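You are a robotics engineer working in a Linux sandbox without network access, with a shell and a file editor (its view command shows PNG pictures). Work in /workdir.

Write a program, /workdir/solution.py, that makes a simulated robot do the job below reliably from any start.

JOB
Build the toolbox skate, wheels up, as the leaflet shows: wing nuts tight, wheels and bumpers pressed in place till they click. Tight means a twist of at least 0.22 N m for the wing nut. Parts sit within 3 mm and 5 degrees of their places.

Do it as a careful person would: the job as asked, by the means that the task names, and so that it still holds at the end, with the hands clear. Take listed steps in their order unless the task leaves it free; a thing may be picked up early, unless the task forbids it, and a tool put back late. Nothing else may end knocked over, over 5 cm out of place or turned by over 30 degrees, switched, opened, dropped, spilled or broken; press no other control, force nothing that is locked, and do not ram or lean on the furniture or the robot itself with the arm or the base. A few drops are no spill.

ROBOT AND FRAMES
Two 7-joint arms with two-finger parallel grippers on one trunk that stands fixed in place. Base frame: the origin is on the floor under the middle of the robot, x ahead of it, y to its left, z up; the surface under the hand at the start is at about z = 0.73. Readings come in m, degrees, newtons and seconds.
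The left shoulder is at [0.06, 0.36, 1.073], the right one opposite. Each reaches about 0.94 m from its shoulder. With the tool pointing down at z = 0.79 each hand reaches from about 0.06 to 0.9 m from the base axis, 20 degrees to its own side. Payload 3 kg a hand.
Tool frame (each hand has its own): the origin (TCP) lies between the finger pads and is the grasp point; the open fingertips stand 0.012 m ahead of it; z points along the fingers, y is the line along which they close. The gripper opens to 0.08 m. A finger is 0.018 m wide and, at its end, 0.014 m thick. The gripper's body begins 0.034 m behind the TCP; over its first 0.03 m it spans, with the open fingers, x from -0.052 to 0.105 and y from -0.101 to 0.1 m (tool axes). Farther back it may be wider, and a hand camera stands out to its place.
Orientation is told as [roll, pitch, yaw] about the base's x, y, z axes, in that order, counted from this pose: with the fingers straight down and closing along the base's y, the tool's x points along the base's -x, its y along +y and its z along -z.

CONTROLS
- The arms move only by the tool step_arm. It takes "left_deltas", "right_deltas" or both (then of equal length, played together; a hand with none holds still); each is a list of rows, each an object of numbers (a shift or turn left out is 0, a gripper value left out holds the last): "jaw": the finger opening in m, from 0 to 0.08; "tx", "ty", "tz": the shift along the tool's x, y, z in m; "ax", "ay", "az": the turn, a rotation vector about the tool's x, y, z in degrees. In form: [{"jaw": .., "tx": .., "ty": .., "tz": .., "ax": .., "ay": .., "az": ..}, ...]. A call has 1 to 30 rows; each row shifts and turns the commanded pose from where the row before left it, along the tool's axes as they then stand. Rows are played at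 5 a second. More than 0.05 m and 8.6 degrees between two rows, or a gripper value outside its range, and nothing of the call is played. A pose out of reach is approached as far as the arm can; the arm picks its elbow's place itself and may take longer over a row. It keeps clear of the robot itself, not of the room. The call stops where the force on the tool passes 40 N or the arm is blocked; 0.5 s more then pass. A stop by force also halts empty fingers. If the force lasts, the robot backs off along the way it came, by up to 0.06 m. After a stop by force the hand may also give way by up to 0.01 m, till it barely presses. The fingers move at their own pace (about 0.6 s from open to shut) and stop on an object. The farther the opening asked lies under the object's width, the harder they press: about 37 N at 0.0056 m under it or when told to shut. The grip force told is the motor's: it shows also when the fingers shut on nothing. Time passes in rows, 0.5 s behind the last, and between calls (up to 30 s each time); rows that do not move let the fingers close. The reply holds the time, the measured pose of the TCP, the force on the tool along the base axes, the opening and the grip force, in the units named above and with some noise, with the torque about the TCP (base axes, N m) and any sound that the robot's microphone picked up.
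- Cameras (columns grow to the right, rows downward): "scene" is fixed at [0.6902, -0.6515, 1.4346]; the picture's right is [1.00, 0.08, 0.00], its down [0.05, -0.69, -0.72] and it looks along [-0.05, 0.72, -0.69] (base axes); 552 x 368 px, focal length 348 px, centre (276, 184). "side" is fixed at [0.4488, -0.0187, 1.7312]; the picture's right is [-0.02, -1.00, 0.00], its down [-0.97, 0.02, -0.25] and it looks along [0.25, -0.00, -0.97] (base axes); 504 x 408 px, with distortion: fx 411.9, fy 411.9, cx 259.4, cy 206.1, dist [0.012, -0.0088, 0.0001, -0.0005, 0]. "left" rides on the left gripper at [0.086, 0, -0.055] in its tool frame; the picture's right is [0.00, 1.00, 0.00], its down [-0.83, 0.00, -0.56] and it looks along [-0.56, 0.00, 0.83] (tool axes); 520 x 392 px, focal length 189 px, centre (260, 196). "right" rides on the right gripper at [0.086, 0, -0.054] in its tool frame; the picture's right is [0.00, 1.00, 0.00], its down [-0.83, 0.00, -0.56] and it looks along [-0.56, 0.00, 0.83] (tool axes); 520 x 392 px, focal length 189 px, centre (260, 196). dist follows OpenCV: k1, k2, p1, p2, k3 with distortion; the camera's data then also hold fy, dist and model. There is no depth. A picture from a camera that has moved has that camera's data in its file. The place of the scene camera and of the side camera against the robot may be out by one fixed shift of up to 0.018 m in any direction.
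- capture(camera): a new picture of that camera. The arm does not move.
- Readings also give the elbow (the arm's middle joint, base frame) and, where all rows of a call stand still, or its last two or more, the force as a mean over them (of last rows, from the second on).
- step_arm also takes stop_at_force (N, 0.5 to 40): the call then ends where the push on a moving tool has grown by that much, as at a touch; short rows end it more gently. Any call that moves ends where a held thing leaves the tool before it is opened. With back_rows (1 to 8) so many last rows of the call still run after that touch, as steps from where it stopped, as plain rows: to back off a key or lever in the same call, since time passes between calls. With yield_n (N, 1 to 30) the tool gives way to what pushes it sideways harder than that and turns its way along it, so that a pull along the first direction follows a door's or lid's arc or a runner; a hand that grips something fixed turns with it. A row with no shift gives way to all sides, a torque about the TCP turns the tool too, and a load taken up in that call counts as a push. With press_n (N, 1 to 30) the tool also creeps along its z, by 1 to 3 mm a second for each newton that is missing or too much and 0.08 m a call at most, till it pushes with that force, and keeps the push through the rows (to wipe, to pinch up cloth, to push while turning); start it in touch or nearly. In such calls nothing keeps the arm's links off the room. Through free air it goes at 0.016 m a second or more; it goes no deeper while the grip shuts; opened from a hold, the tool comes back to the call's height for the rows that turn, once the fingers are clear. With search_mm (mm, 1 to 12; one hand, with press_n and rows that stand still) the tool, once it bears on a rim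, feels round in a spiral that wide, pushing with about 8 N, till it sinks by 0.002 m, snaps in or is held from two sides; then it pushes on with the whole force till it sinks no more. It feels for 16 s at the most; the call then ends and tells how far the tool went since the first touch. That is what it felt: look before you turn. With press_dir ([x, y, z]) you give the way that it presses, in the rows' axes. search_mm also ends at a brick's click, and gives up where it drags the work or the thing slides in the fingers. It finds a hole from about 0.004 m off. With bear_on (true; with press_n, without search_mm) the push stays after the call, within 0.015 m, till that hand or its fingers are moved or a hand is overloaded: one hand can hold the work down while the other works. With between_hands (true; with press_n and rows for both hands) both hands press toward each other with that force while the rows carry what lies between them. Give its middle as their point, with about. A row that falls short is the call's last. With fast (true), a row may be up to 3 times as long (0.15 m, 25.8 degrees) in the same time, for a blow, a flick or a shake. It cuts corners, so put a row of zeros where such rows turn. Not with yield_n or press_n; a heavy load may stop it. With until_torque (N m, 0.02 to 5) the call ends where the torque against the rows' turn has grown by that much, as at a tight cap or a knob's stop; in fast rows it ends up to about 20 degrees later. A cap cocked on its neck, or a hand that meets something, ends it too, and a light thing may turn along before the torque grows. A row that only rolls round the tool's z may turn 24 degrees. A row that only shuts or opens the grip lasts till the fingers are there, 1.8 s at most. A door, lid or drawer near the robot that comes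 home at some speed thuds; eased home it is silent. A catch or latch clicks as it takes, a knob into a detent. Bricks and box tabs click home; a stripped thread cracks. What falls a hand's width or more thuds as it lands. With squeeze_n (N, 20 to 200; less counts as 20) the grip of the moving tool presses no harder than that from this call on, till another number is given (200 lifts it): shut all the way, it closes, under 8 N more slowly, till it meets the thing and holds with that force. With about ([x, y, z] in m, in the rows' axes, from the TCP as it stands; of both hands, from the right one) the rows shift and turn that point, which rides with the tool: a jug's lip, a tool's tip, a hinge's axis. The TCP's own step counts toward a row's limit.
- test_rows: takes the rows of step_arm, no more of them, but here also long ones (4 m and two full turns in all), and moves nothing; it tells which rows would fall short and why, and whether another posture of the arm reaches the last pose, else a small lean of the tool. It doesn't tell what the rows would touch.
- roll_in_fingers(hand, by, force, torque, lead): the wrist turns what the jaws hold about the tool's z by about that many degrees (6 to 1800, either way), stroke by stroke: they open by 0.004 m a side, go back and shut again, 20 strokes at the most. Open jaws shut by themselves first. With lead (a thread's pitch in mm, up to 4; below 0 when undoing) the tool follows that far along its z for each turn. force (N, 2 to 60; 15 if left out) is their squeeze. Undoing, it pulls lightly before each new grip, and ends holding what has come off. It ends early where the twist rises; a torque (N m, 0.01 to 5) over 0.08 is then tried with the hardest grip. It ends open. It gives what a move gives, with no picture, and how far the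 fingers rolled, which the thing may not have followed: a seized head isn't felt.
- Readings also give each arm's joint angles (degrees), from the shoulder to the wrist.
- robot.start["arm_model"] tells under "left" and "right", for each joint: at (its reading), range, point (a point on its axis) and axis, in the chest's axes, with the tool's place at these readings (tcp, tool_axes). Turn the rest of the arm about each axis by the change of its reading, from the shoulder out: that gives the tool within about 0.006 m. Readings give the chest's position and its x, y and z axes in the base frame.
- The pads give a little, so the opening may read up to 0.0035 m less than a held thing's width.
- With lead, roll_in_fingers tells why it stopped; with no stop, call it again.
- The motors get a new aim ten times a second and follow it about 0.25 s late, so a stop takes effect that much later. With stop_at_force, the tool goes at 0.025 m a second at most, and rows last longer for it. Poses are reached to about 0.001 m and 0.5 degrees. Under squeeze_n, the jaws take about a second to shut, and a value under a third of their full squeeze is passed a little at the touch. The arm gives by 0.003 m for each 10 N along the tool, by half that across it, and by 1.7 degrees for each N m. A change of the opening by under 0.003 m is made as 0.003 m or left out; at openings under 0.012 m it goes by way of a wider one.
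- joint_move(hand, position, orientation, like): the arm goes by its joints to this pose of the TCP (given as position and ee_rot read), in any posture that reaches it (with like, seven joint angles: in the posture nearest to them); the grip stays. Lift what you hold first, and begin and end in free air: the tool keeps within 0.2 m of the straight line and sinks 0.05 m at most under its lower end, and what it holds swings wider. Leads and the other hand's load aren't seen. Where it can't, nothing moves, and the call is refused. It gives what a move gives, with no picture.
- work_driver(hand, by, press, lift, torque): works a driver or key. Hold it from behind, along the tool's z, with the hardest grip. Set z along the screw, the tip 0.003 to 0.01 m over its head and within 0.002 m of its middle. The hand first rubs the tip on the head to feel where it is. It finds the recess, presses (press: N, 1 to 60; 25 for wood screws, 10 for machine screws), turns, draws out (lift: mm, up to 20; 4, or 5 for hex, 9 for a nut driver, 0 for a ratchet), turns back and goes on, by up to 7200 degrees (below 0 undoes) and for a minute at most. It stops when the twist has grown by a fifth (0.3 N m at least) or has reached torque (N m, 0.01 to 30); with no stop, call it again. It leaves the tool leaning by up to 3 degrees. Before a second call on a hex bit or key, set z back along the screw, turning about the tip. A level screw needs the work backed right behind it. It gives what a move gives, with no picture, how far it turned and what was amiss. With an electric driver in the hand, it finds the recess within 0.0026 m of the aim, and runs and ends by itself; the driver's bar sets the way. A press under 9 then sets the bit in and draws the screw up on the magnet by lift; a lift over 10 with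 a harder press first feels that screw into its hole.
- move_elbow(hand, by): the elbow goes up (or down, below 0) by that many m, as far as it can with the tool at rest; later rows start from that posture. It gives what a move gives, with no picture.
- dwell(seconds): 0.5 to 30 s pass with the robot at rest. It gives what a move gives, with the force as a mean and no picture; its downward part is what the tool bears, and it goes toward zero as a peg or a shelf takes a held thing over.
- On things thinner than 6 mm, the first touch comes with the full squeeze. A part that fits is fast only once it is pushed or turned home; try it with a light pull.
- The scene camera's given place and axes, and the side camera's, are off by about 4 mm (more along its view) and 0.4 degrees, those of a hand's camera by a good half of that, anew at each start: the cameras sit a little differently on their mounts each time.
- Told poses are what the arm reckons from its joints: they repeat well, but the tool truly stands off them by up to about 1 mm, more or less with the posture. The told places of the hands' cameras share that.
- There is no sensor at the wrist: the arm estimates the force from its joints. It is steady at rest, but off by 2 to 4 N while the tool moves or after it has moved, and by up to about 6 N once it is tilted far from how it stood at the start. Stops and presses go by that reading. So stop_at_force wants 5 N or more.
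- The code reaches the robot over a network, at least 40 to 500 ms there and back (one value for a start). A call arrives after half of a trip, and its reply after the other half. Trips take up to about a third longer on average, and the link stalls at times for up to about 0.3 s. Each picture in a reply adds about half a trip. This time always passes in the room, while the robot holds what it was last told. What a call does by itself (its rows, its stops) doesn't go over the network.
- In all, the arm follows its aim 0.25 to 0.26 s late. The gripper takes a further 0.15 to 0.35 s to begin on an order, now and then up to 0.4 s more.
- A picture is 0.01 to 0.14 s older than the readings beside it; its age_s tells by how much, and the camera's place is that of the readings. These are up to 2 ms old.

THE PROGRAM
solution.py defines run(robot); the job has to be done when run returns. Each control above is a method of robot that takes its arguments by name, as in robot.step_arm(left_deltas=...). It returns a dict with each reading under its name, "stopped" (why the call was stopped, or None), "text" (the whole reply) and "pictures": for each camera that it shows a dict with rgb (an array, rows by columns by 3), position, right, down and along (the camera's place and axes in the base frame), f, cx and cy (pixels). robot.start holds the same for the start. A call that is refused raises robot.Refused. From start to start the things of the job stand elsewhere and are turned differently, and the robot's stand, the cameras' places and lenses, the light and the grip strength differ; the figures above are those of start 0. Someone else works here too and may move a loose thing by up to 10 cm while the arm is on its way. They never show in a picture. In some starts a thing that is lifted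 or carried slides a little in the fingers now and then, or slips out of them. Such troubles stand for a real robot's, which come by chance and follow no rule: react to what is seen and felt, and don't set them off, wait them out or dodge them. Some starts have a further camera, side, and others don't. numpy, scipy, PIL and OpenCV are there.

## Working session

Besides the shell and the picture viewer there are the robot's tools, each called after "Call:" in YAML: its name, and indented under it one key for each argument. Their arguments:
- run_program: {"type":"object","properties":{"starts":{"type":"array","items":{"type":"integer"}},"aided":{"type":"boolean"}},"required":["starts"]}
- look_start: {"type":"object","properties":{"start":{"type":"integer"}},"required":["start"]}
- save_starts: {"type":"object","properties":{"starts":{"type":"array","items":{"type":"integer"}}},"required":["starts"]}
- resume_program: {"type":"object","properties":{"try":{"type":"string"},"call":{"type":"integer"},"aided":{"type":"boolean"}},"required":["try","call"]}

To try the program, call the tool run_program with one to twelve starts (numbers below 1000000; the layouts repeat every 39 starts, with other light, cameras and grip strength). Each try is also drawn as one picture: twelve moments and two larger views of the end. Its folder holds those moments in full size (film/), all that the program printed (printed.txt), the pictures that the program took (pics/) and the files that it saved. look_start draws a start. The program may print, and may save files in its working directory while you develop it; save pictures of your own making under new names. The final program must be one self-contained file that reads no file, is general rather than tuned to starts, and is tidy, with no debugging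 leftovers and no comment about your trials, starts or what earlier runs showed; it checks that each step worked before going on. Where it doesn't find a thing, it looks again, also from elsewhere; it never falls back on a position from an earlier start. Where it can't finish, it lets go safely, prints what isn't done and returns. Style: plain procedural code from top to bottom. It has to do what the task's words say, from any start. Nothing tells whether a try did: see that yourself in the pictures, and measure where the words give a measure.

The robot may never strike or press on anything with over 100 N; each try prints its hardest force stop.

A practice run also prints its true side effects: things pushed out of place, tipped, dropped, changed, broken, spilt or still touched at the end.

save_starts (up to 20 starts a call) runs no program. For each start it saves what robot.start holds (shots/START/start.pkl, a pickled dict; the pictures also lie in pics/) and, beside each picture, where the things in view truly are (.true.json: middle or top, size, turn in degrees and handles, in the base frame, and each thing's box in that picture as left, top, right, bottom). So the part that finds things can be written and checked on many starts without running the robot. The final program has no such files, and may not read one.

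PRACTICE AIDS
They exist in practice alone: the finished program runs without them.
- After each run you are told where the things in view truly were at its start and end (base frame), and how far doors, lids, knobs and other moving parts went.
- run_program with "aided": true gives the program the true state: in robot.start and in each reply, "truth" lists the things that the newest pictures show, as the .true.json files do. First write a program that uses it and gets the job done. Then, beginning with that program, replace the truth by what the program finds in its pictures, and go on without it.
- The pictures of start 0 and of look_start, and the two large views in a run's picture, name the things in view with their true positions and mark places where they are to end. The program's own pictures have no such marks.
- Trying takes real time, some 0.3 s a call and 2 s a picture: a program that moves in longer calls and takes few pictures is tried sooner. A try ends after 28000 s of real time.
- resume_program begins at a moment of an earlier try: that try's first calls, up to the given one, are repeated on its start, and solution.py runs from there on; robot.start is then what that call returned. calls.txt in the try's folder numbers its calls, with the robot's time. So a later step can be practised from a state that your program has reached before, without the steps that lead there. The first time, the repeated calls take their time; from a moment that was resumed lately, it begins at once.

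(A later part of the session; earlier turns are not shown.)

```bash
cd /workdir && grep -n "wheel\|press\|push" runs/026_start145/notes.txt | sed -n 1,40p | cut -c1-140; grep -n "FAILED\|PLAN\|LOOK" runs/026_start142/notes.txt | cut -c1-160
```

```text
176:296 949s PLAN wheel left 0 0 1.67 [0.782 0.191 0.762]
177:298 954s refind wheel 0.87 [1.3 -0.2 -0.1] 0.70
178:301 960s grip wheel 23.90 25.10 [0.6 0.2 -0.4]
179:303 964s in hand wheel 0.74 [-0.3 0.6 -0.1 0.0 -0.0 -0.0] 0.76 [0.1 0.7 -0.5 0.0 -23.0 -0.0]
181:306 971s wheel over 1.72
182:307 974s press 1.22 snap [1.9 0.2 5.2]
184:309 976s seat wheel 0.90 [0.2 -0.2 0.0]
185:309 976s PLAN wheel left 1 0 1.78 [0.781 0.121 0.762]
186:311 982s refind wheel 0.89 [1.1 -0.1 0.0] 0.83
187:314 988s grip wheel 23.70 24.80 [0.2 -0.3 0.2]
188:316 992s in hand wheel 0.74 [-0.2 0.6 -0.1 0.0 -0.0 -0.0] 0.78 [0.3 0.6 -0.9 0.1 -0.0 -0.0]
190:320 1000s wheel over 2.41
191:321 1003s press 2.11 snap [2.0 0.2 1.5]
193:323 1005s seat wheel 0.81 [-0.6 -0.8 0.0]
194:323 1005s PLAN wheel right None 9 10.63 [0.843 -0.204 0.750]
195:326 1024s refind wheel 0.91 [-0.5 1.2 1.1] 3.99
196:328 1030s grip wheel 48.50 25.10 [0.2 -0.6 0.6]
197:331 1040s in hand wheel 0.87 [-1.1 0.3 0.2 0.0 -0.1 -0.0] 0.90 [-0.9 0.3 0.7 0.0 -0.6 -0.1]
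198:333 1047s set down wheel True 0.31
199:334 1050s PLAN wheel right 2 22 1.54 [0.408 0.102 0.755]
200:336 1053s refind wheel 0.94 [-4.3 1.4 -0.0] 3.73
201:339 1060s grip wheel 48.50 25.00 [0.6 -0.1 -0.3]
202:341 1066s in hand wheel 0.75 [-1.7 0.2 0.4 -0.0 0.3 0.0] 0.93 [-1.5 0.3 0.5 -0.0 3.3 -0.1]
204:345 1073s wheel over 0.75
205:346 1076s press 1.15 snap [-0.8 -3.4 0.3]
207:348 1078s seat wheel 0.71 [0.3 0.0 0.0]
208:348 1078s PLAN wheel right None 3 26.17 [0.781 -0.062 0.750]
209:350 1088s refind wheel 0.97 [-0.9 -0.3 0.4] 1.34
210:352 1093s grip wheel 48.50 24.80 [-0.0 0.2 -0.2]
211:355 1102s in hand wheel 0.88 [-0.1 0.3 0.2 -0.0 0.0 0.0] 0.88 [-0.1 0.3 0.2 -0.0 -0.0 0.0]
212:357 1107s set down wheel True 1.02
213:358 1110s PLAN wheel right None 14 8.83 [0.408 0.045 0.750]
214:360 1121s refind wheel 0.91 [-1.2 -1.0 0.8] 4.06
215:362 1127s grip wheel 48.50 24.70 [-0.2 -0.4 -0.1]
216:364 1133s in hand wheel 0.98 [-0.8 0.3 -0.2 0.0 -0.1 -0.0] 0.98 [-0.7 0.3 -0.1 0.0 -1.2 -0.0]
217:366 1140s set down wheel True 0.59
218:367 1142s PLAN wheel right 3 22 1.69 [0.408 0.102 0.755]
219:369 1145s refind wheel 0.94 [0.7 0.2 -0.1] 3.66
220:371 1151s grip wheel 48.70 24.70 [0.3 -0.2 -0.1]
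221:373 1155s in hand wheel 0.72 [-0.8 0.2 0.1 -0.0 -0.3 -0.0] 0.93 [-1.6 0.4 0.4 0.0 -4.5 -0.1]
5:20 37s PLAN fork left 0 13 0.85 [0.718 0.203 0.752]
15:34 88s PLAN fork left 3 0 1.04 [0.693 0.311 0.752]
24:46 112s PLAN fork left 2 14 1.17 [0.743 0.109 0.752]
33:57 133s PLAN fork left 1 2 2.22 [0.591 0.288 0.752]
42:71 158s PLAN wing nut left 3 0 1.65 [0.446 -0.191 0.739]
52:88 193s FAILED the wing nut has left the fingers
57:101 219s PLAN wing nut left 1 0 4.57 [0.498 -0.296 0.739]
87:148 386s PLAN wing nut right None 14 7.06 [0.661 -0.273 0.739]
92:158 442s PLAN wing nut left 2 0 3.02 [0.413 -0.030 0.739]
117:202 600s PLAN wing nut right None 33 7.62 [0.377 -0.408 0.739]
122:212 654s PLAN wing nut left 0 0 2.68 [0.413 -0.088 0.739]
145:256 813s LOOK
164:317 960s LOOK
193:389 1138s LOOK
210:450 1269s PLAN wing nut right None 112 30.69 [0.570 -0.133 0.748]
216:469 1334s PLAN wing nut right None 83 11.99 [0.392 -0.042 0.739]
221:475 1352s FAILED the jaws missed the wing nut
225:480 1360s PLAN wing nut left 3 0 2.81 [0.423 -0.042 0.739]
245:513 1425s FAILED the wing nut did not go in
249:522 1440s PLAN wing nut left 3 0 2.37 [0.408 -0.030 0.740]
259:536 1466s FAILED the wing nut has slid too far in the fingers
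263:545 1480s PLAN wing nut left 3 0 2.40 [0.411 -0.030 0.739]
286:577 1546s FAILED the wing nut does not sit in its place
291:589 1570s PLAN wing nut left None 15 11.66 [0.545 -0.117 0.752]
296:598 1593s PLAN wing nut left 3 0 1.88 [0.425 -0.025 0.739]
319:641 1717s PLAN wheel left None 9 9.45 [0.891 0.254 0.752]
324:651 1745s PLAN wheel left 3 22 1.85 [0.425 -0.025 0.755]
335:663 1768s PLAN wheel left None 14 8.65 [0.512 0.195 0.751]
340:673 1806s PLAN wheel left 2 20 2.21 [0.425 -0.025 0.755]
351:688 1829s PLAN wheel right None 14 9.35 [0.559 -0.385 0.750]
360:700 1871s PLAN wheel right 1 0 2.48 [0.425 -0.025 0.755]
369:712 1895s PLAN wheel right None 9 8.95 [0.747 -0.398 0.752]
374:723 1922s PLAN wheel right 0 22 2.22 [0.425 -0.025 0.755]
383:737 1948s PLAN bumper right 1 1 -0.16 [0.782 -0.304 0.737]
396:757 1988s PLAN bumper left 3 1 1.46 [0.414 -0.257 0.737]
409:771 2021s PLAN bumper right 2 1 2.30 [0.662 -0.434 0.737]
421:792 2068s PLAN bumper right None 4 6.02 [0.856 -0.413 0.737]
428:804 2097s PLAN bumper left 0 1 2.22 [0.425 -0.025 0.737]
```

```bash
cd /workdir && sed -n '42,57p;145,320p' runs/026_start142/notes.txt | cut -c1-170
```

```text
71 158s PLAN wing nut left 3 0 1.65 [0.446 -0.191 0.739]
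72 165s elbow 25.59 [28.8 48.9 29.8 95.5 -32.5 44.3 -98.9]
73 166s elbow 11.88 [42.3 44.6 14.1 96.8 -15.2 40.4 -108.6] [0.8 -0.3 0.6]
74 166s refind wing nut 0.80 [0.3 -0.0 0.0] 0.13
76 170s grip wing nut 16.20 26.60 [0.1 -0.0 -0.5]
78 176s in hand wing nut 0.65 [0.4 0.3 0.3 -0.0 0.1 0.5] 0.66 [-1.5 0.2 1.5 0.0 0.4 0.5]
78 176s deck [0.8 0.5] [-0.4 -0.1 0.3]
82 181s nut over 9.69
83 187s nut turned None 9.79 [-0.5 0.7 6.0]
84 188s pulled 3.80 [1.0 -1.5 -4.1]
88 193s FAILED the wing nut has left the fingers
93 201s spot wing nut [0.575 -0.130 0.739] 0.31
94 207s unwind [13.4 -9.1 -53.1 140.0 -10.0 46.2 -22.4]
95 209s unwound [-38.0 -6.2 -1.8 140.5 -0.6 45.7 -29.4]
101 219s tumbled 0.20 0.71 [569.6 -133.2 748.3] 136.07
101 219s PLAN wing nut left 1 0 4.57 [0.498 -0.296 0.739]
256 813s LOOK
273 872s spot wing nut [0.535 -0.518 0.739] 0.39
279 886s tumbled 0.16 0.15 [544.1 -533.9 736.9] 104.92
279 886s spot wing nut [0.538 -0.575 0.739] 0.29
280 889s elbow 25.47 [23.0 32.2 -44.0 129.6 42.5 33.3 66.4]
281 891s elbow 4.94 [-12.9 22.8 -10.5 132.1 9.8 25.8 88.6] [-0.2 -0.8 0.2]
286 900s tumbled 0.17 0.13 [541.2 -555.7 742.3] 124.63
286 900s spot wing nut [0.533 -0.560 0.739] 0.29
292 912s tumbled 0.14 0.17 [536.9 -552.9 735.9] 82.37
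292 912s spot wing nut [0.530 -0.543 0.739] 0.29
298 925s tumbled 0.12 0.12 [538.7 -551.4 741.3] 137.34
298 925s spot wing nut [0.735 0.060 0.739] 0.28
299 930s elbow -47.94 [13.8 75.9 43.6 44.8 -44.8 71.2 -175.3]
300 931s elbow -28.90 [20.3 70.8 25.4 46.4 -26.0 66.8 -179.8] [-0.4 -0.1 2.5]
305 938s tumbled 0.05 0.12 [739.6 58.1 849.2] 92.48
305 938s spot wing nut [0.608 -0.510 0.739] 0.27
311 949s tumbled 0.15 0.16 [599.4 -530.3 737.1] 81.47
311 949s spot wing nut [0.575 -0.130 0.739] 0.23
317 960s tumbled 0.16 0.69 [569.6 -132.9 748.6] 134.43
317 960s LOOK
331 1016s elbow 31.22 [-15.0 36.6 52.9 111.2 -37.8 51.2 22.5]
332 1018s elbow 0.63 [32.3 23.4 1.3 113.3 -0.5 43.3 -1.2] [-0.2 0.3 1.0]
335 1022s spot wing nut [0.540 -0.513 0.739] 0.30
342 1038s tumbled 0.18 0.27 [533.5 -524.7 737.9] 84.97
342 1038s spot wing nut [0.735 -0.178 0.739] 0.24
347 1052s elbow -29.33 [-11.9 51.8 33.3 88.4 -34.4 50.4 -166.2]
348 1053s elbow -15.88 [-0.4 47.3 18.6 89.4 -18.9 46.5 -174.3] [0.2 -0.2 -0.5]
349 1053s tumbled 0.08 0.13 [752.3 -167.5 748.0] 114.09
349 1053s spot wing nut [0.593 -0.530 0.739] 0.23
355 1067s tumbled 0.14 0.21 [609.8 -525.9 737.2] 86.55
355 1067s spot wing nut [0.600 -0.515 0.739] 0.22
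361 1079s tumbled 0.23 0.36 [601.8 -520.9 733.1] 65.62
361 1079s spot wing nut [0.608 -0.568 0.739] 0.21
366 1092s elbow 26.47 [18.8 38.0 -39.3 117.0 38.7 38.5 54.2]
367 1093s elbow 1.04 [-18.9 29.4 -1.8 119.2 1.4 31.3 78.5] [-0.2 0.2 0.6]
368 1093s tumbled 0.16 0.15 [612.1 -554.3 749.9] 131.52
368 1093s spot wing nut [0.733 0.057 0.739] 0.21
373 1108s elbow -43.41 [14.2 74.0 39.7 46.9 -41.0 69.5 -155.8]
374 1109s elbow -23.71 [21.6 69.4 21.4 48.2 -22.1 65.5 -160.8] [0.6 -0.1 -0.1]
375 1109s tumbled 0.06 0.07 [730.8 53.0 822.0] 128.43
375 1109s spot wing nut [0.775 -0.178 0.739] 0.20
380 1122s elbow 26.95 [36.2 53.0 -30.5 77.0 28.5 57.6 80.6]
381 1124s elbow 8.00 [21.3 48.6 -9.4 77.9 8.4 54.1 90.2] [-0.9 -0.4 0.3]
382 1124s tumbled 0.07 0.04 [779.4 -163.9 800.5] 79.44
382 1124s spot wing nut [0.775 -0.160 0.739] 0.16
387 1136s elbow -35.11 [-9.3 60.5 36.5 73.3 -37.6 58.1 -167.2]
388 1138s elbow -9.95 [8.1 53.9 10.4 74.8 -10.6 52.3 -179.2] [0.4 0.4 0.2]
389 1138s tumbled 0.09 0.13 [752.6 -170.5 761.1] 86.87
389 1138s LOOK
406 1173s spot wing nut [0.540 -0.513 0.739] 0.36
407 1181s unwind [-66.3 -6.8 26.6 140.2 4.1 46.0 -32.9]
408 1183s unwound [-41.6 -6.1 1.8 140.4 0.2 45.9 -30.1]
414 1193s tumbled 0.19 0.23 [533.1 -528.9 735.7] 90.31
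414 1193s spot wing nut [0.595 -0.530 0.739] 0.33
420 1205s tumbled 0.15 0.32 [599.1 -523.2 732.6] 70.26
420 1205s spot wing nut [0.595 -0.568 0.739] 0.31
426 1218s tumbled 0.16 0.27 [607.6 -572.2 737.0] 93.71
426 1218s spot wing nut [0.603 -0.515 0.739] 0.30
432 1230s tumbled 0.21 0.31 [605.0 -520.5 734.8] 62.17
432 1230s spot wing nut [0.595 -0.550 0.739] 0.29
438 1243s tumbled 0.11 0.19 [607.7 -559.4 742.1] 91.91
438 1243s spot wing nut [0.530 -0.525 0.739] 0.27
444 1255s tumbled 0.18 0.33 [534.3 -523.6 732.0] 71.22
444 1255s spot wing nut [0.570 -0.130 0.739] 0.26
450 1269s tumbled 0.20 0.70 [569.5 -133.0 748.5] 133.00
450 1269s PLAN wing nut right None 112 30.69 [0.570 -0.133 0.748]
452 1304s refind wing nut 0.70 [0.3 -0.2 0.1] 3.05
455 1309s grip wing nut 12.70 26.10 [-2.6 -1.5 3.0]
458 1316s set down wing nut False 5.43
463 1324s spot wing nut [0.395 -0.043 0.739] 0.28
469 1334s tumbled 0.25 0.65 [392.3 -41.8 738.6] 89.87
469 1334s PLAN wing nut right None 83 11.99 [0.392 -0.042 0.739]
470 1342s elbow 55.11 [123.8 55.5 -65.2 153.4 -25.8 -16.6 -75.2]
471 1345s elbow 38.40 [98.7 41.2 -26.7 144.8 68.4 -26.3 -166.8] [0.5 -0.2 -0.3]
472 1345s refind wing nut 0.73 [-0.3 -0.1 -0.0] 1.96
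474 1350s grip wing nut 0.00 13.00 [-0.6 0.2 0.5]
475 1352s FAILED the jaws missed the wing nut
478 1358s elbow 33.97 [126.4 32.4 -78.5 141.8 50.4 42.9 -111.3]
479 1360s elbow 11.89 [109.4 11.9 -63.0 144.8 20.8 31.2 -91.2] [0.2 -0.1 0.2]
480 1360s spot wing nut [0.425 -0.043 0.739] 0.71
480 1360s PLAN wing nut left 3 0 2.81 [0.423 -0.042 0.739]
481 1365s unwind [36.3 -24.6 -75.3 139.1 -30.7 51.9 -6.9]
482 1368s unwound [-38.2 -6.2 -1.6 140.4 -0.3 45.8 -29.8]
484 1373s refind wing nut 0.80 [0.9 0.9 0.0] 0.05
486 1377s grip wing nut 16.20 26.40 [-0.1 -0.0 0.5]
488 1380s in hand wing nut 0.70 [0.4 0.3 0.2 -0.0 0.2 0.7] 0.70 [-0.5 0.3 0.8 -0.0 0.5 0.7]
488 1380s deck [0.4 0.4] [1.1 0.7 -0.0]
491 1384s nut over 10.47
492 1389s nut turned None 9.57 [-2.6 4.6 6.8]
493 1391s pulled 4.50 [0.3 -0.7 -0.4]
497 1395s in hand wing nut 0.68 [-1.2 0.0 -0.1 -0.0 0.0 23.1] 0.71 [-3.4 0.2 1.9 -0.2 -0.7 22.7]
497 1395s deck [0.4 0.4] [0.9 1.3 -0.1]
499 1399s nut over 9.21
500 1404s nut turned None 9.11 [1.1 3.4 4.8]
501 1405s pulled 4.30 [1.7 0.5 -1.2]
505 1409s in hand wing nut 0.66 [0.2 -0.1 0.0 -0.0 -0.0 0.1] 0.68 [-3.2 0.1 2.7 -0.0 -0.1 -0.6]
505 1409s deck [0.4 0.4] [0.2 1.0 -0.0]
509 1415s nut over 8.33
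510 1420s nut turned None 7.73 [3.9 14.2 6.1]
511 1422s pulled 5.70 [0.7 0.8 -1.6]
513 1425s FAILED the wing nut did not go in
515 1428s in hand wing nut 0.55 [-1.5 -0.3 -0.1 -0.0 0.1 3.7] 0.71 [-4.4 0.2 1.3 -0.0 7.6 -0.1]
517 1432s set down wing nut False 1.10
522 1440s spot wing nut [0.408 -0.030 0.739] 0.72
522 1440s PLAN wing nut left 3 0 2.37 [0.408 -0.030 0.740]
524 1444s refind wing nut 0.79 [0.2 0.5 0.0] 0.33
526 1448s grip wing nut 16.20 26.30 [0.1 0.4 0.2]
528 1451s in hand wing nut 0.72 [0.2 0.3 0.2 0.0 0.2 0.1] 0.71 [-0.8 0.3 0.8 -0.0 0.7 0.1]
528 1451s deck [0.4 0.4] [0.8 -0.9 0.1]
530 1455s nut over 9.95
531 1460s nut turned None 9.15 [0.0 3.1 5.3]
532 1462s pulled 5.30 [1.6 0.7 -1.0]
536 1466s in hand wing nut 0.63 [0.3 0.1 -0.0 -0.0 0.1 1.9] 0.77 [-2.5 -0.1 1.5 -0.2 8.7 2.0]
536 1466s deck [0.4 0.4] [0.5 -0.3 0.1]
536 1466s FAILED the wing nut has slid too far in the fingers
538 1469s in hand wing nut 0.75 [-0.4 0.1 -0.0 0.0 0.1 0.6] 0.74 [-0.7 0.1 0.2 0.0 0.6 0.5]
540 1473s set down wing nut False 1.10
545 1480s spot wing nut [0.410 -0.030 0.739] 0.73
545 1480s PLAN wing nut left 3 0 2.40 [0.411 -0.030 0.739]
547 1484s refind wing nut 0.78 [0.1 0.3 0.0] 0.13
549 1488s grip wing nut 16.20 26.00 [-0.8 -0.4 -0.7]
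551 1492s in hand wing nut 0.67 [2.4 0.2 0.4 0.0 0.0 -0.6] 0.70 [1.1 0.3 1.3 0.0 0.4 -0.6]
551 1492s deck [0.4 0.4] [1.0 -0.5 0.0]
553 1495s nut over 9.34
554 1500s nut turned None 8.94 [1.1 2.5 5.3]
555 1502s pulled 3.70 [1.7 0.0 -1.8]
559 1506s in hand wing nut 0.71 [-0.3 0.1 0.1 -0.0 -0.0 2.7] 0.75 [-1.9 0.1 1.3 0.0 2.0 2.7]
559 1506s deck [0.4 0.4] [0.5 -0.1 0.1]
562 1510s nut over 6.19
563 1516s nut turned None 2.19 [7.0 4.4 6.2]
564 1517s pulled 0.90 [9.1 0.2 -7.4]
569 1530s stroke 201.00 1.66 0.26 15.30 [2.7 4.0 0.1] True
570 1532s tight 1.55
572 1538s deck [0.8 0.2] [0.0 0.0 0.0]
572 1538s seat wing nut 0.22 [-4.8 -3.0 -0.0]
573 1541s elbow 25.62 [17.4 47.0 31.3 93.1 -30.3 48.5 -78.7]
574 1542s elbow 11.81 [30.8 42.7 15.1 94.2 -14.2 45.0 -87.7] [-0.2 -0.3 -0.3]
577 1546s deck [0.9 0.3] [0.6 0.8 0.3]
577 1546s seat wing nut 0.26 [9.1 4.9 0.0]
577 1546s deck [1.0 0.4] [0.2 0.2 0.4]
577 1546s seat wing nut 0.22 [-7.5 -9.7 0.0]
577 1546s FAILED the wing nut does not sit in its place
582 1556s spot wing nut [0.543 -0.115 0.739] 0.52
587 1568s elbow 28.89 [15.0 48.7 34.4 94.9 -35.0 47.5 -155.5]
588 1570s elbow 15.72 [27.3 43.9 19.6 96.0 -19.6 43.3 -163.8] [-0.2 -1.0 -0.2]
589 1570s tumbled 0.36 0.76 [545.1 -117.1 751.7] 1.18
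589 1570s PLAN wing nut left None 15 11.66 [0.545 -0.117 0.752]
591 1578s refind wing nut 0.73 [0.6 -0.8 -0.0] 0.05
593 1582s grip wing nut 34.70 26.10 [0.8 -0.0 -0.9]
595 1587s in hand wing nut 0.70 [1.1 0.1 0.4 -0.0 -0.1 2.2] 0.71 [-1.0 0.3 1.6 0.0 0.7 -0.0]
597 1591s set down wing nut True 0.09
598 1593s PLAN wing nut left 3 0 1.88 [0.425 -0.025 0.739]
600 1597s refind wing nut 0.84 [0.8 -1.2 0.0] 0.93
603 1602s grip wing nut 16.20 26.30 [-0.3 0.4 -0.8]
605 1607s in hand wing nut 0.63 [0.8 0.3 0.2 -0.0 -0.0 0.2] 0.70 [-1.2 0.2 1.9 -0.0 0.3 0.0]
605 1607s deck [0.7 0.5] [0.5 0.8 0.4]
607 1610s nut over 8.92
608 1616s nut turned None 8.42 [-0.7 3.4 6.7]
609 1617s pulled 0.00 [5.5 -1.8 -8.7]
616 1629s stroke 199.00 7.38 0.13 16.20 [-0.5 2.5 -2.5] False
618 1636s stroke 179.70 6.75 0.17 16.20 [-3.6 2.5 -1.9] False
620 1642s stroke 179.90 6.13 0.15 16.20 [-2.7 1.3 -1.0] False
622 1650s stroke 180.20 5.50 0.20 16.20 [-3.5 -0.2 -0.2] False
624 1656s stroke 180.00 4.88 0.10 16.20 [-3.0 0.4 -2.6] False
626 1662s stroke 180.00 4.25 0.20 16.20 [-2.6 -0.1 -1.7] False
628 1668s stroke 179.90 3.63 0.24 16.20 [-3.2 2.8 -1.2] False
630 1675s stroke 180.00 3.00 0.25 16.20 [-0.7 1.8 -2.4] False
632 1685s stroke 180.10 2.38 0.15 16.20 [-1.8 2.1 -2.6] False
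634 1695s stroke 180.00 1.75 0.20 16.20 [-3.8 3.5 -1.9] False
636 1705s stroke 180.10 1.13 0.01 15.30 [-0.5 -0.9 -2.7] False
638 1712s stroke 180.20 0.50 0.36 15.50 [0.6 0.4 -2.2] True
639 1714s tight 0.73
641 1717s deck [0.8 0.4] [0.6 0.5 -0.1]
641 1717s seat wing nut 0.78 [0.1 0.1 0.0]
641 1717s PLAN wheel left None 9 9.45 [0.891 0.254 0.752]
643 1725s refind wheel 0.92 [-0.2 -0.5 -0.8] 4.04
```

```bash
cd /workdir && grep -n " deck " runs/026_start142/notes.txt | cut -c1-100 | head -30; cd w; cat pic.py; cat dev.py | head -60
```

```text
9:26 70s deck [0.8 0.6] [-0.3 -0.3 0.7]
13:34 88s deck [0.8 0.6] [-0.4 0.4 0.5]
19:41 105s deck [0.9 0.4] [-0.6 0.6 0.8]
22:46 112s deck [0.9 0.5] [-0.5 0.5 0.4]
28:52 126s deck [0.8 0.4] [0.1 -0.0 0.5]
31:57 133s deck [0.9 0.5] [0.3 0.7 0.5]
37:64 150s deck [1.0 0.2] [-0.8 0.5 0.7]
40:71 158s deck [0.9 0.4] [-0.7 0.3 0.6]
48:78 176s deck [0.8 0.5] [-0.4 -0.1 0.3]
65:110 271s deck [1.0 0.2] [-0.8 -0.4 -0.0]
85:148 386s deck [0.9 0.3] [-0.9 -0.1 0.6]
96:165 487s deck [0.7 0.4] [0.1 0.7 0.4]
115:202 600s deck [0.9 0.4] [-0.2 0.8 0.6]
126:220 702s deck [0.9 0.2] [-0.9 0.8 0.3]
143:256 813s deck [0.9 0.4] [-0.9 0.6 0.5]
231:488 1380s deck [0.4 0.4] [1.1 0.7 -0.0]
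236:497 1395s deck [0.4 0.4] [0.9 1.3 -0.1]
241:505 1409s deck [0.4 0.4] [0.2 1.0 -0.0]
253:528 1451s deck [0.4 0.4] [0.8 -0.9 0.1]
258:536 1466s deck [0.4 0.4] [0.5 -0.3 0.1]
267:551 1492s deck [0.4 0.4] [1.0 -0.5 0.0]
272:559 1506s deck [0.4 0.4] [0.5 -0.1 0.1]
278:572 1538s deck [0.8 0.2] [0.0 0.0 0.0]
282:577 1546s deck [0.9 0.3] [0.6 0.8 0.3]
284:577 1546s deck [1.0 0.4] [0.2 0.2 0.4]
300:605 1607s deck [0.7 0.5] [0.5 0.8 0.4]
317:641 1717s deck [0.8 0.4] [0.6 0.5 -0.1]
328:657 1758s deck [0.7 0.4] [0.3 1.2 -0.2]
330:659 1760s deck [0.7 0.4] [0.5 1.0 -0.2]
333:663 1768s deck [0.7 0.5] [0.3 1.4 -0.3]
exec(open('dev.py').read())
ims=[]
for a in sys.argv[1:]:
    d,ns=a.split(':');L=readlog(d)
    for n in ns.split(','):
        e=[e for e in L if e[0]==int(n) and e[1]=='capture'][0];im=e[3]['pictures'][e[2]['camera']]['rgb'].copy();cv2.putText(im,d[4:]+':'+n,(5,18),0,.55,(255,0,0),2);ims.append(im)
sheet(ims,min(3,len(ims)))
import glob,pickle,json,time,sys,os
os.environ['OMP_NUM_THREADS']='1';os.environ['OPENBLAS_NUM_THREADS']='1'
exec(''.join(open(f).read() for f in sorted(glob.glob('/workdir/src/[a-y]_*.py'))))
cv2.setNumThreads(1)
np.set_printoptions(suppress=True,linewidth=170,precision=4)
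NAME={'fork':'wheel fork','wing nut':'wing nut','wheel':'skate wheel','bumper':'corner bumper'}
def tool_of(r,h): return frame(r[h+"_position"],*r[h+"_ee_rot"])@DOWN
def init(d):
    state.clear();state.update({'mount':{h:inv(tool_of(d,h))@told_camera(d['pictures'][h]) for h in HANDS},'mount error':{h:np.eye(4) for h in HANDS},'calibrated':set(),'table colour':{},'mounted':{k:[] for k in KINDS},'leaflet':None,'tray':None})
def truth(s):
    out=[]
    for f in glob.glob(f'/workdir/shots/{s%39}/pics/*.true.json'):
        for t in json.load(open(f))['things']:
            if not any(o['centre']==t['centre'] for o in out): out.append(t)
    return out
def draw(view,rgb,things,sc=2):
    im=cv2.resize(rgb,None,fx=sc,fy=sc,interpolation=cv2.INTER_CUBIC)
    m=cv2.resize(view['clear'].astype(np.uint8),None,fx=sc,fy=sc,interpolation=0);im[cv2.Canny(m*255,50,100)>0]=(255,0,255)
    for k,p in things:
        for a in (outline(view,k,p)[1]+.5)*sc-.5:
            if abs(a).max()<1e4: cv2.circle(im,(int(round(a[0])),int(round(a[1]))),1 if sc>2 else 0,(0,255,0) if k!='bumper' else (0,0,255),-1)
    return im
def sheet(ims,cols,f='m.png'):
    ims=list(ims)
    while len(ims)%cols: ims.append(ims[0]*0)
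    cv2.imwrite('/workdir/w/'+f,np.vstack([np.hstack(ims[i:i+cols]) for i in range(0,len(ims),cols)])[...,::-1])
class FakeRobot:
    def __init__(s,d): s.start=d
def shot(s): return pickle.load(open(f'/workdir/shots/{s}/start.pkl','rb'))
def readlog(d):
    out=[];f=open(f'/workdir/runs/{d}/log.pkl','rb')
    while True:
        try: e=pickle.load(f)
        except Exception: break
        for p in e[3].get('pictures',{}).values(): p['rgb']=cv2.imdecode(p['rgb'],1)
        out.append(e)
    return out
def survey_views(d,n=8):
    L=readlog(d);vs=begin(FakeRobot(L[0][3]))
    for v in vs: v['rgb']=L[0][3]['pictures'][v['hand']]['rgb']
    state['deck']=find_deck(vs)
    for e in [e for e in L if e[1]=='capture'][:n]:
        h=e[2]['camera'];vs.append(make_view(e[3]['pictures'][h],h,.08));vs[-1]['rgb']=e[3]['pictures'][h]['rgb']
    for h in HANDS[::-1]:
        own=[v for v in vs if v['hand']==h];calibrate(own);learn_table_colour(own)
    for v in vs: add_colours(v)
    return vs,L
def compare(k,parts,tr):
    T=[t for t in tr if t['name']==NAME[k]];o=[]
    for sc,P in parts:
        m=middle_of(k,P);t=min(T,key=lambda t:norm(m-t['centre']));e=(m-t['centre'])*1000
        a={'fork':(yaw_of(P)-t['yaw']-90+180)%360-180,'wing nut':(yaw_of(P)-t['yaw']+90)%180-90,'bumper':0,'wheel':np.degrees(np.arccos(abs(P[2,2])))-abs(90-t['tilt'])}[k]
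        o.append('%.2f'%sc+('(%.0f %.0f %.0f %.0f°)'%(*e,a) if norm(e)<15 else '[x %.2f %.2f]'%tuple(m[:2])))
    return ' '.join(o)
import zlib
def load_state(L,n):
    e=[e for e in L if e[1]=='note' and e[0]<=n][-1];st=pickle.loads(zlib.decompress(e[2]))
    begin(FakeRobot(L[0][3]));state.update(st);state['reply']=[e for e in L if e[0]<=n and 'left_position' in e[3]][-1][3]
def view_at(L,n):
    e=[e for e in L if e[0]==n and e[1]=='capture'][0];h=e[2]['camera'];r=[x for x in L if x[0]<n and 'left_position' in x[3]][-1][3]
```

```bash
cd /workdir && cat src/b_vision.py
```

```text
# ---------------------------------------------------------------- pictures

def told_camera(picture):
    u, _, v = np.linalg.svd(np.array([picture["right"], picture["down"], picture["along"]]).T)
    pose = np.eye(4)
    pose[:3, :3], pose[:3, 3] = u @ v, picture["position"]
    return pose


def camera(view):
    return view["told"] @ state["mount error"][view["hand"]]


def to_pixels(view, points):
    """Points in the camera's frame as (column, row)."""
    return view["centre"] + view["f"] * points[..., :2] / np.maximum(points[..., 2:], 0.005)


def project(view, points):
    return to_pixels(view, apply(inv(camera(view)), points))


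def pixel_values(image, pixels):
    """The image at these pixels; zero outside it."""
    columns = np.clip(np.rint(pixels[..., 0]), -1, image.shape[1]).astype(int)
    rows = np.clip(np.rint(pixels[..., 1]), -1, image.shape[0]).astype(int)
    inside = (columns >= 0) & (columns < image.shape[1]) & (rows >= 0) & (rows < image.shape[0])
    return image[rows * inside, columns * inside] * inside


def silhouette(view, solids, margin=0):
    """The pixels that convex solids (base frame) cover."""
    mask = np.zeros(view["lab"].shape[:2], np.uint8)
    to_camera = inv(camera(view))
    for corners in solids:
        corners = apply(to_camera, corners)
        if corners[:, 2].min() > 0.01:
            outline = cv2.convexHull(np.rint(to_pixels(view, corners) * 8).astype(np.int32))
            cv2.fillConvexPoly(mask, outline, 1, shift=3)
    return cv2.dilate(mask, disc(margin)) > 0


def disc(radius):
    size = 2 * int(round(radius)) + 1
    return cv2.getStructuringElement(cv2.MORPH_ELLIPSE, (size, size))


def solids_at(kind, pose):
    return [apply(pose, corners) for corners in SHAPES[kind]["solids"]]


def make_view(picture, hand, opening):
    """Prepares a picture: its colours, how strong its edges are in 12 directions, and its unhidden part."""
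    rgb = picture["rgb"].astype(np.float32)
    lab = cv2.GaussianBlur(cv2.cvtColor(rgb / 255, cv2.COLOR_RGB2Lab), (0, 0), 0.6)
    log = np.log(cv2.GaussianBlur(rgb, (0, 0), 0.8) + 4)
    across = cv2.Sobel(lab, cv2.CV_32F, 1, 0) / 4
    down = cv2.Sobel(lab, cv2.CV_32F, 0, 1) / 4
    grain = np.median(np.sqrt((across ** 2 + down ** 2).sum(2)))
    slopes = [norm(across * np.float32(np.cos(a)) + down * np.float32(np.sin(a)), axis=2)
              for a in np.arange(12) * np.pi / 12]
    edges = [(255 * np.maximum(slopes[i] - slopes[i - 6], 0) / (slopes[i] + slopes[i - 6] + 3 * grain + 1)).astype(np.uint8)
             for i in range(12)]
    told = told_camera(picture)
    view = dict(hand=hand, told=told, tool=told @ inv(state["mount"][hand]), f=picture["f"], lab=lab, grain=grain,
                centre=np.array([picture["cx"], picture["cy"]]) - 0.5, edges=np.array(edges),
                warm=log[..., 0] - log[..., 2], red=log[..., 0] - log[..., 1], light=log.mean(2), opening=opening)
    mask_hand(view)
    return view


def mask_hand(view):
    palm = box((-21, 21), (-102, 102), (-34.5, -60)) * MM
    solids = [apply(view["tool"], corners) for corners in finger_solids(view["opening"]) + [palm]]
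    view["clear"] = ~silhouette(view, solids, 2 if view["hand"] in state["calibrated"] else 12)
    view["clear"][:4] = view["clear"][:, :4] = view["clear"][:, -4:] = False


def add_colours(view):
    """Marks the pixels that have each kind's colour, judged against the table's own."""
    warm, red, deck_light = state["table colour"][view["hand"]]
    plain = (abs(view["warm"] - warm - 0.025) < 0.08) & (abs(view["red"] - red) < 0.06) & view["clear"]
    small = cv2.resize(np.dstack([plain * (view["warm"] - warm), plain]), None, fx=0.125, fy=0.125,
                       interpolation=cv2.INTER_AREA)
    drift = cv2.resize(cv2.GaussianBlur(small, (0, 0), 5), plain.shape[::-1])
    warm = view["warm"] - warm - drift[..., 0] / (drift[..., 1] + 0.05)
    red = view["red"] - red
    orange = (warm > 0.45) & (red > 0.45)
    yellow = (red < 0.4) & (warm > 2.5 * red)
    steel = (warm < -0.08) & (warm > -0.5) & (abs(red + 0.03) < 0.12) & (view["light"] > deck_light + 0.2)
    view["colour"] = {"fork": steel, "wing nut": yellow & (warm > 0.28), "wheel": orange, "bumper": yellow & (warm > 0.5),
                      "tray": (warm > 0.25) & ~orange,
                      "table": (warm > -0.07) & (warm < 0.25) & (abs(red) < 0.12)}


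def hiding(view, things):
    """A copy of the view without the pixels that these (kind, pose) cover."""
    solids = [corners for kind, pose in things for corners in solids_at(kind, pose)]
    return dict(view, clear=view["clear"] & ~silhouette(view, solids, 2))


# ---------------------------------------------------------------- fitting outlines

def visible_edges(kind, eye):
    """The edge samples of a shape that are seen from a point in its frame: points, directions, weights."""
    samples = SHAPES[kind]["samples"]
    sight = eye - samples[:, :3]
    first, second = (sight * samples[:, 6:9]).sum(1) > 0, (sight * samples[:, 9:12]).sum(1) > 0
    samples = samples[(first != second) | (first & (samples[:, 12] > 0))]
    for planes in SHAPES[kind]["planes"]:
        depth = samples[:, :3] @ planes[:, :3].T + planes[:, 3] + 0.15 * MM
        rate = (eye - samples[:, :3]) @ planes[:, :3].T
        crossing = -depth / np.where(abs(rate) < 1e-12, 1e-12, rate)
        samples = samples[np.where(rate < 0, crossing, 0).max(1) >= np.where(rate >= 0, crossing, 1).min(1)]
    return samples[:, :3], samples[:, 3:6], samples[:, 13]


def outline(view, kind, pose):
    """The edges that the view should show: model points, pixels, normals in the picture, weights."""
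    to_camera = inv(camera(view)) @ pose
    points, directions, weights = visible_edges(kind, inv(to_camera)[:3, 3])
    in_camera = apply(to_camera, points)
    pixels = to_pixels(view, in_camera)
    along = to_pixels(view, apply(to_camera, points + directions * 0.1 * MM)) - pixels
    weights = weights * np.minimum(norm(along, axis=1) * in_camera[:, 2] / (view["f"] * 0.1 * MM), 1)
    ahead = in_camera[:, 2] > 0.02
    return points[ahead], pixels[ahead], unit(along[ahead, ::-1] * (-1, 1)), weights[ahead]


def direction_bins(normals):
    return np.rint(np.arctan2(normals[:, 1], normals[:, 0]) * 12 / np.pi).astype(int) % 12


def nearest_edges(view, pixels, normals, reach):
    """How far along each normal the picture's own edge lies, and how sure that is."""
    steps = np.arange(-reach - 1, reach + 1.01, 0.5)
    along = normals[:, ::-1] * (-1, 1)
    profile = 0
    for aside in (-0.8, 0, 0.8):
        at = (pixels[:, None] + steps[:, None] * normals[:, None] + aside * along[:, None]).astype(np.float32)
        profile = profile + cv2.remap(view["lab"], at[..., 0], at[..., 1], cv2.INTER_CUBIC,
                                      borderMode=cv2.BORDER_REPLICATE) / 3
    slope, steps = norm(profile[:, 2:] - profile[:, :-2], axis=2), steps[1:-1]
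    peaks = (slope[:, 1:-1] >= slope[:, :-2]) & (slope[:, 1:-1] > slope[:, 2:])
    merit = peaks * np.sqrt(slope[:, 1:-1]) * np.exp(-0.5 * (steps[1:-1] / (0.6 * reach)) ** 2)
    best, each = merit.argmax(1) + 1, np.arange(len(merit))
    a, b, c = slope[each, best - 1], slope[each, best], slope[each, best + 1]
    offsets = steps[best] + 0.25 * (a - c) / np.minimum(a - 2 * b + c, -1e-6)
    return offsets, peaks.any(1) * b ** 2 / (b ** 2 + (2 + view["grain"]) ** 2)


def fit(kind, start, views, spread, reaches=(4, 3, 2, 2, 1.5), axes=np.eye(4)):
    """Moves a shape till its edges meet those of the views.

    Spread tells how far it may be off: three shifts (mm) along and three turns (degrees) about the axes.
    With six more values the mount of the views' camera is corrected as well.
    """
    spread = np.maximum(spread, 0.01) * np.resize([MM] * 3 + [np.pi / 180] * 3, len(spread))
    pivot = shifted(axes, middle_of(kind, start) - axes[:3, 3])
    local = inv(pivot) @ start
    hand = views[0]["hand"]
    mount = state["mount error"][hand]
    x = np.zeros(len(spread))
    nudges = np.vstack([np.zeros(len(x)), np.eye(len(x)) * 1e-5])
    for reach in reaches:
        poses = np.array([pivot @ twist(x + nudge) @ local for nudge in nudges])
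        mounts = np.array([inv(twist((x + nudge)[6:])) @ twist(x[6:]) if len(x) > 6 else np.eye(4) for nudge in nudges])
        rates, offsets, weights = [], [], []
        for view in views:
            points, pixels, normals, weight = outline(view, kind, poses[0])
            seen = pixel_values(view["clear"], pixels)
            if seen.any():
                offset, sure = nearest_edges(view, pixels[seen], normals[seen], reach)
                moved = np.array([to_pixels(view, apply(m, points[seen])) for m in mounts @ inv(camera(view)) @ poses])
                rates.append(((moved[1:] - moved[0]) * normals[seen]).sum(2).T / 1e-5)
                offsets.append(offset)
                weights.append(weight[seen] * sure)
        if not rates:
            break
        rates, offsets, weights = np.vstack(rates), np.concatenate(offsets), np.concatenate(weights)
        change = np.zeros(len(x))
        for _ in range(6):
            weighted = rates.T * weights / (1 + ((offsets - rates @ change) * 3 / reach) ** 2) ** 2
            change = np.linalg.solve(weighted @ rates + np.diag(spread ** -2), weighted @ offsets - x / spread ** 2)
        x = x + change
        if len(x) > 6:
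            state["mount error"][hand] = mount @ twist(x[6:])
    return pivot @ twist(x) @ local


def edge_support(view, kind, pose):
    """How well the view shows the shape's edges there (0 to 1), and the share of them that it can show."""
    _, pixels, normals, weights = outline(view, kind, pose)
    seen = pixel_values(view["clear"], pixels)
    if not seen.any():
        return 0.0, 0.0
    pixels, normals = pixels[seen], normals[seen]
    offsets, _ = nearest_edges(view, pixels, normals, 2)
    at = np.clip(np.rint(pixels + offsets[:, None] * normals).astype(int), 0, np.array(view["clear"].shape[::-1]) - 1)
    strength = view["edges"][direction_bins(normals), at[:, 1], at[:, 0]]
    support = np.minimum(strength / 100, 1) / (1 + (offsets / 1.1) ** 4)
    return np.average(support, weights=weights[seen] + 1e-9), weights[seen].sum() / (weights.sum() + 1e-9)


def colour_support(view, kind, pose):
    """How well the shape's silhouette there agrees with a patch of the kind's colour (0 to 1)."""
    body = silhouette(view, solids_at(kind, pose))
    colour = view["colour"][kind]
    inner = body & view["clear"]
    if not inner.any():
        return 0.0
    near, far = (cv2.dilate(body.astype(np.uint8), disc(radius)) > 0 for radius in (2, 5))
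    rim = far & ~near & view["clear"]
    filled = min(colour[inner].mean() / (0.48 if kind in ("wheel", "fork") else 0.75), 1)
    return filled * (1 - colour[rim].sum() / max(rim.sum(), 1))


def support(kind, pose, views, coloured=True):
    """How surely the views show the shape there (0 to 1); zero if they show too little of the place."""
    total = weight = 0
    for view in views:
        edges, share = edge_support(view, kind, pose)
        if share > 0.25:
            total += share * edges * (np.sqrt(colour_support(view, kind, pose)) if coloured else 1)
            weight += share
    return total / weight if weight > 0.3 else 0.0


def match(kind, poses, views, radius, step, plane=np.eye(3)[:2]):
    """Slides each pose over a patch of a plane and gives its best place, the best matches first."""
    ticks = np.arange(-radius, radius + 1e-6, step) * MM
    shifts = np.array([(x, y) for x in ticks for y in ticks]) @ plane
    found = []
    for view in views:
        if "soft edges" not in view:
            soft = [cv2.GaussianBlur(cv2.dilate(np.minimum(edge, 150), disc(1)), (0, 0), 0.8) for edge in view["edges"]]
            view["soft edges"] = np.array(soft)
    for pose in poses:
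        total, weight = np.zeros(len(shifts)), np.zeros(len(shifts))
        for view in views:
            points, _, normals, weights = outline(view, kind, pose)
            some = slice(0, None, 1 + len(points) // 120)
            to_camera = inv(camera(view))
            moved = apply(to_camera @ pose, points[some]) + (shifts @ to_camera[:3, :3].T)[:, None]
            at = np.clip(np.rint(to_pixels(view, moved)), 0, np.array(view["clear"].shape[::-1]) - 1).astype(int)
            seen = view["clear"][at[..., 1], at[..., 0]]
            weights = weights[some] / (weights[some].sum() + 1e-9)
            total += (view["soft edges"][direction_bins(normals[some]), at[..., 1], at[..., 0]] * seen) @ weights
            weight += seen @ weights
        scores = total / (weight + 0.15 * len(views))
        found.append((scores.max(), shifted(pose, shifts[scores.argmax()])))
    return [pose for _, pose in sorted(found, key=lambda item: -item[0])]
```

```bash
cd /workdir && cat runs/01[56]_start*/notes.txt runs/026_*/notes.txt | grep " deck \[" | sed 's/.*deck \[//; s/\].*//' | sort | uniq -c; sed -n 1,60p src/c_find.py
```

```text
      1 0.4 0.3
      7 0.4 0.4
      1 0.4 0.5
      1 0.4 0.7
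      3 0.5 0.2
      4 0.5 0.3
      2 0.5 0.4
      1 0.5 0.6
      4 0.6 0.2
     10 0.6 0.3
     21 0.6 0.4
     13 0.6 0.5
      2 0.6 0.6
      1 0.7 0.2
      5 0.7 0.3
     67 0.7 0.4
     50 0.7 0.5
     12 0.7 0.6
      1 0.7 0.7
     12 0.8 0.2
     39 0.8 0.3
     32 0.8 0.4
     24 0.8 0.5
     33 0.8 0.6
      8 0.8 0.7
      3 0.8 0.8
      1 0.9 0.1
     99 0.9 0.2
     96 0.9 0.3
     89 0.9 0.4
     55 0.9 0.5
     13 0.9 0.6
      5 0.9 0.7
      7 1.0 0.1
     86 1.0 0.2
     45 1.0 0.3
      7 1.0 0.4
      5 1.0 0.5


# ---------------------------------------------------------------- finding things

SURE = 0.46
CELL = 2.5 * MM
GRID = np.stack(np.meshgrid(np.arange(0.05, 1.2, CELL), np.arange(-1.0, 1.0, CELL), indexing="ij"), -1)
CORNERS = [(1, 1), (1, -1), (-1, 1), (-1, -1)]

# The places on the deck, far ones first.
FORK_PLACES = [frame((41 * MM * i, 113 * MM * j, 0), yaw=90 * j) for i, j in CORNERS]
PLACES = {
    "fork": FORK_PLACES,
    "wing nut": [place @ frame((-58 * MM, 0, 3.5 * MM)) for place in FORK_PLACES],
    "wheel": [place @ frame((0, 0, 34.6 * MM), roll=90) for place in FORK_PLACES],
    "bumper": [frame((63 * MM * i, 158 * MM * j, 7 * MM)) for i, j in CORNERS],
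}

# How a loose part may rest: its pose, and the turns about the vertical that make it look different.
RESTS = {
    "fork": [(resting("fork"), range(0, 360, 8))],
    "wing nut": [(resting("wing nut"), range(0, 180, 12))],
    "wheel": [(resting("wheel"), [0]), (resting("wheel", height=6), [0]),
              (resting("wheel", pitch=13), range(0, 360, 45)), (resting("wheel", pitch=26), range(0, 360, 30)),
              (resting("wheel", pitch=90), range(0, 180, 12)), (resting("wheel", pitch=90, height=5), range(0, 180, 12))],
    "bumper": [(resting("bumper"), [0])],
}

# The turns under which a part looks the same, and turns that cover all ways to lie.
SPINS = np.array([frame(yaw=yaw) for yaw in range(0, 360, 15)])
ROUND = np.vstack([SPINS, frame(roll=180) @ SPINS])
SYMMETRIES = {"fork": SPINS[:1], "wing nut": SPINS[::12], "wheel": ROUND, "bumper": ROUND}
TUMBLES = np.vstack([frame(pitch=np.degrees(np.arccos(z)), yaw=137.5 * i) @ SPINS
                     for i, z in enumerate(np.linspace(1, -1, 150))])

# The size of a part's patch of colour (mm), and the kinds that have such a colour too.
PATCH = {"fork": 16, "wing nut": 6, "wheel": 16, "bumper": 9}
ALIKE = {"fork": ("fork", "wheel"), "wing nut": ("wing nut", "bumper"), "wheel": ("wheel",),
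         "bumper": ("wing nut", "bumper")}


def from_above(views, images, height):
    """The mean of the views' images on a level plane, near views counting most, and where any shows it."""
    points = np.dstack([GRID, np.full(GRID.shape[:2], height)]).astype(np.float32)
    total = weight = 0
    for view, image in zip(views, images):
        in_camera = apply(inv(camera(view)).astype(np.float32), points)
        pixels = to_pixels(view, in_camera)
        share = pixel_values(view["clear"], pixels) * (in_camera[..., 2] > 0.03) / (in_camera ** 2).sum(2)
        total = total + share * pixel_values(image, pixels)
        weight = weight + share
    return (total / np.maximum(weight, 1e-6)).astype(np.float32), weight > 0


def in_frame(pose):
    """The grid's cells as x and y along a level thing's own axes."""
    ahead = unit(pose[:2, 1] @ [[0, -1], [1, 0]])
    offset = GRID - pose[:2, 3]
    return offset @ ahead, offset @ (-ahead[1], ahead[0])
```

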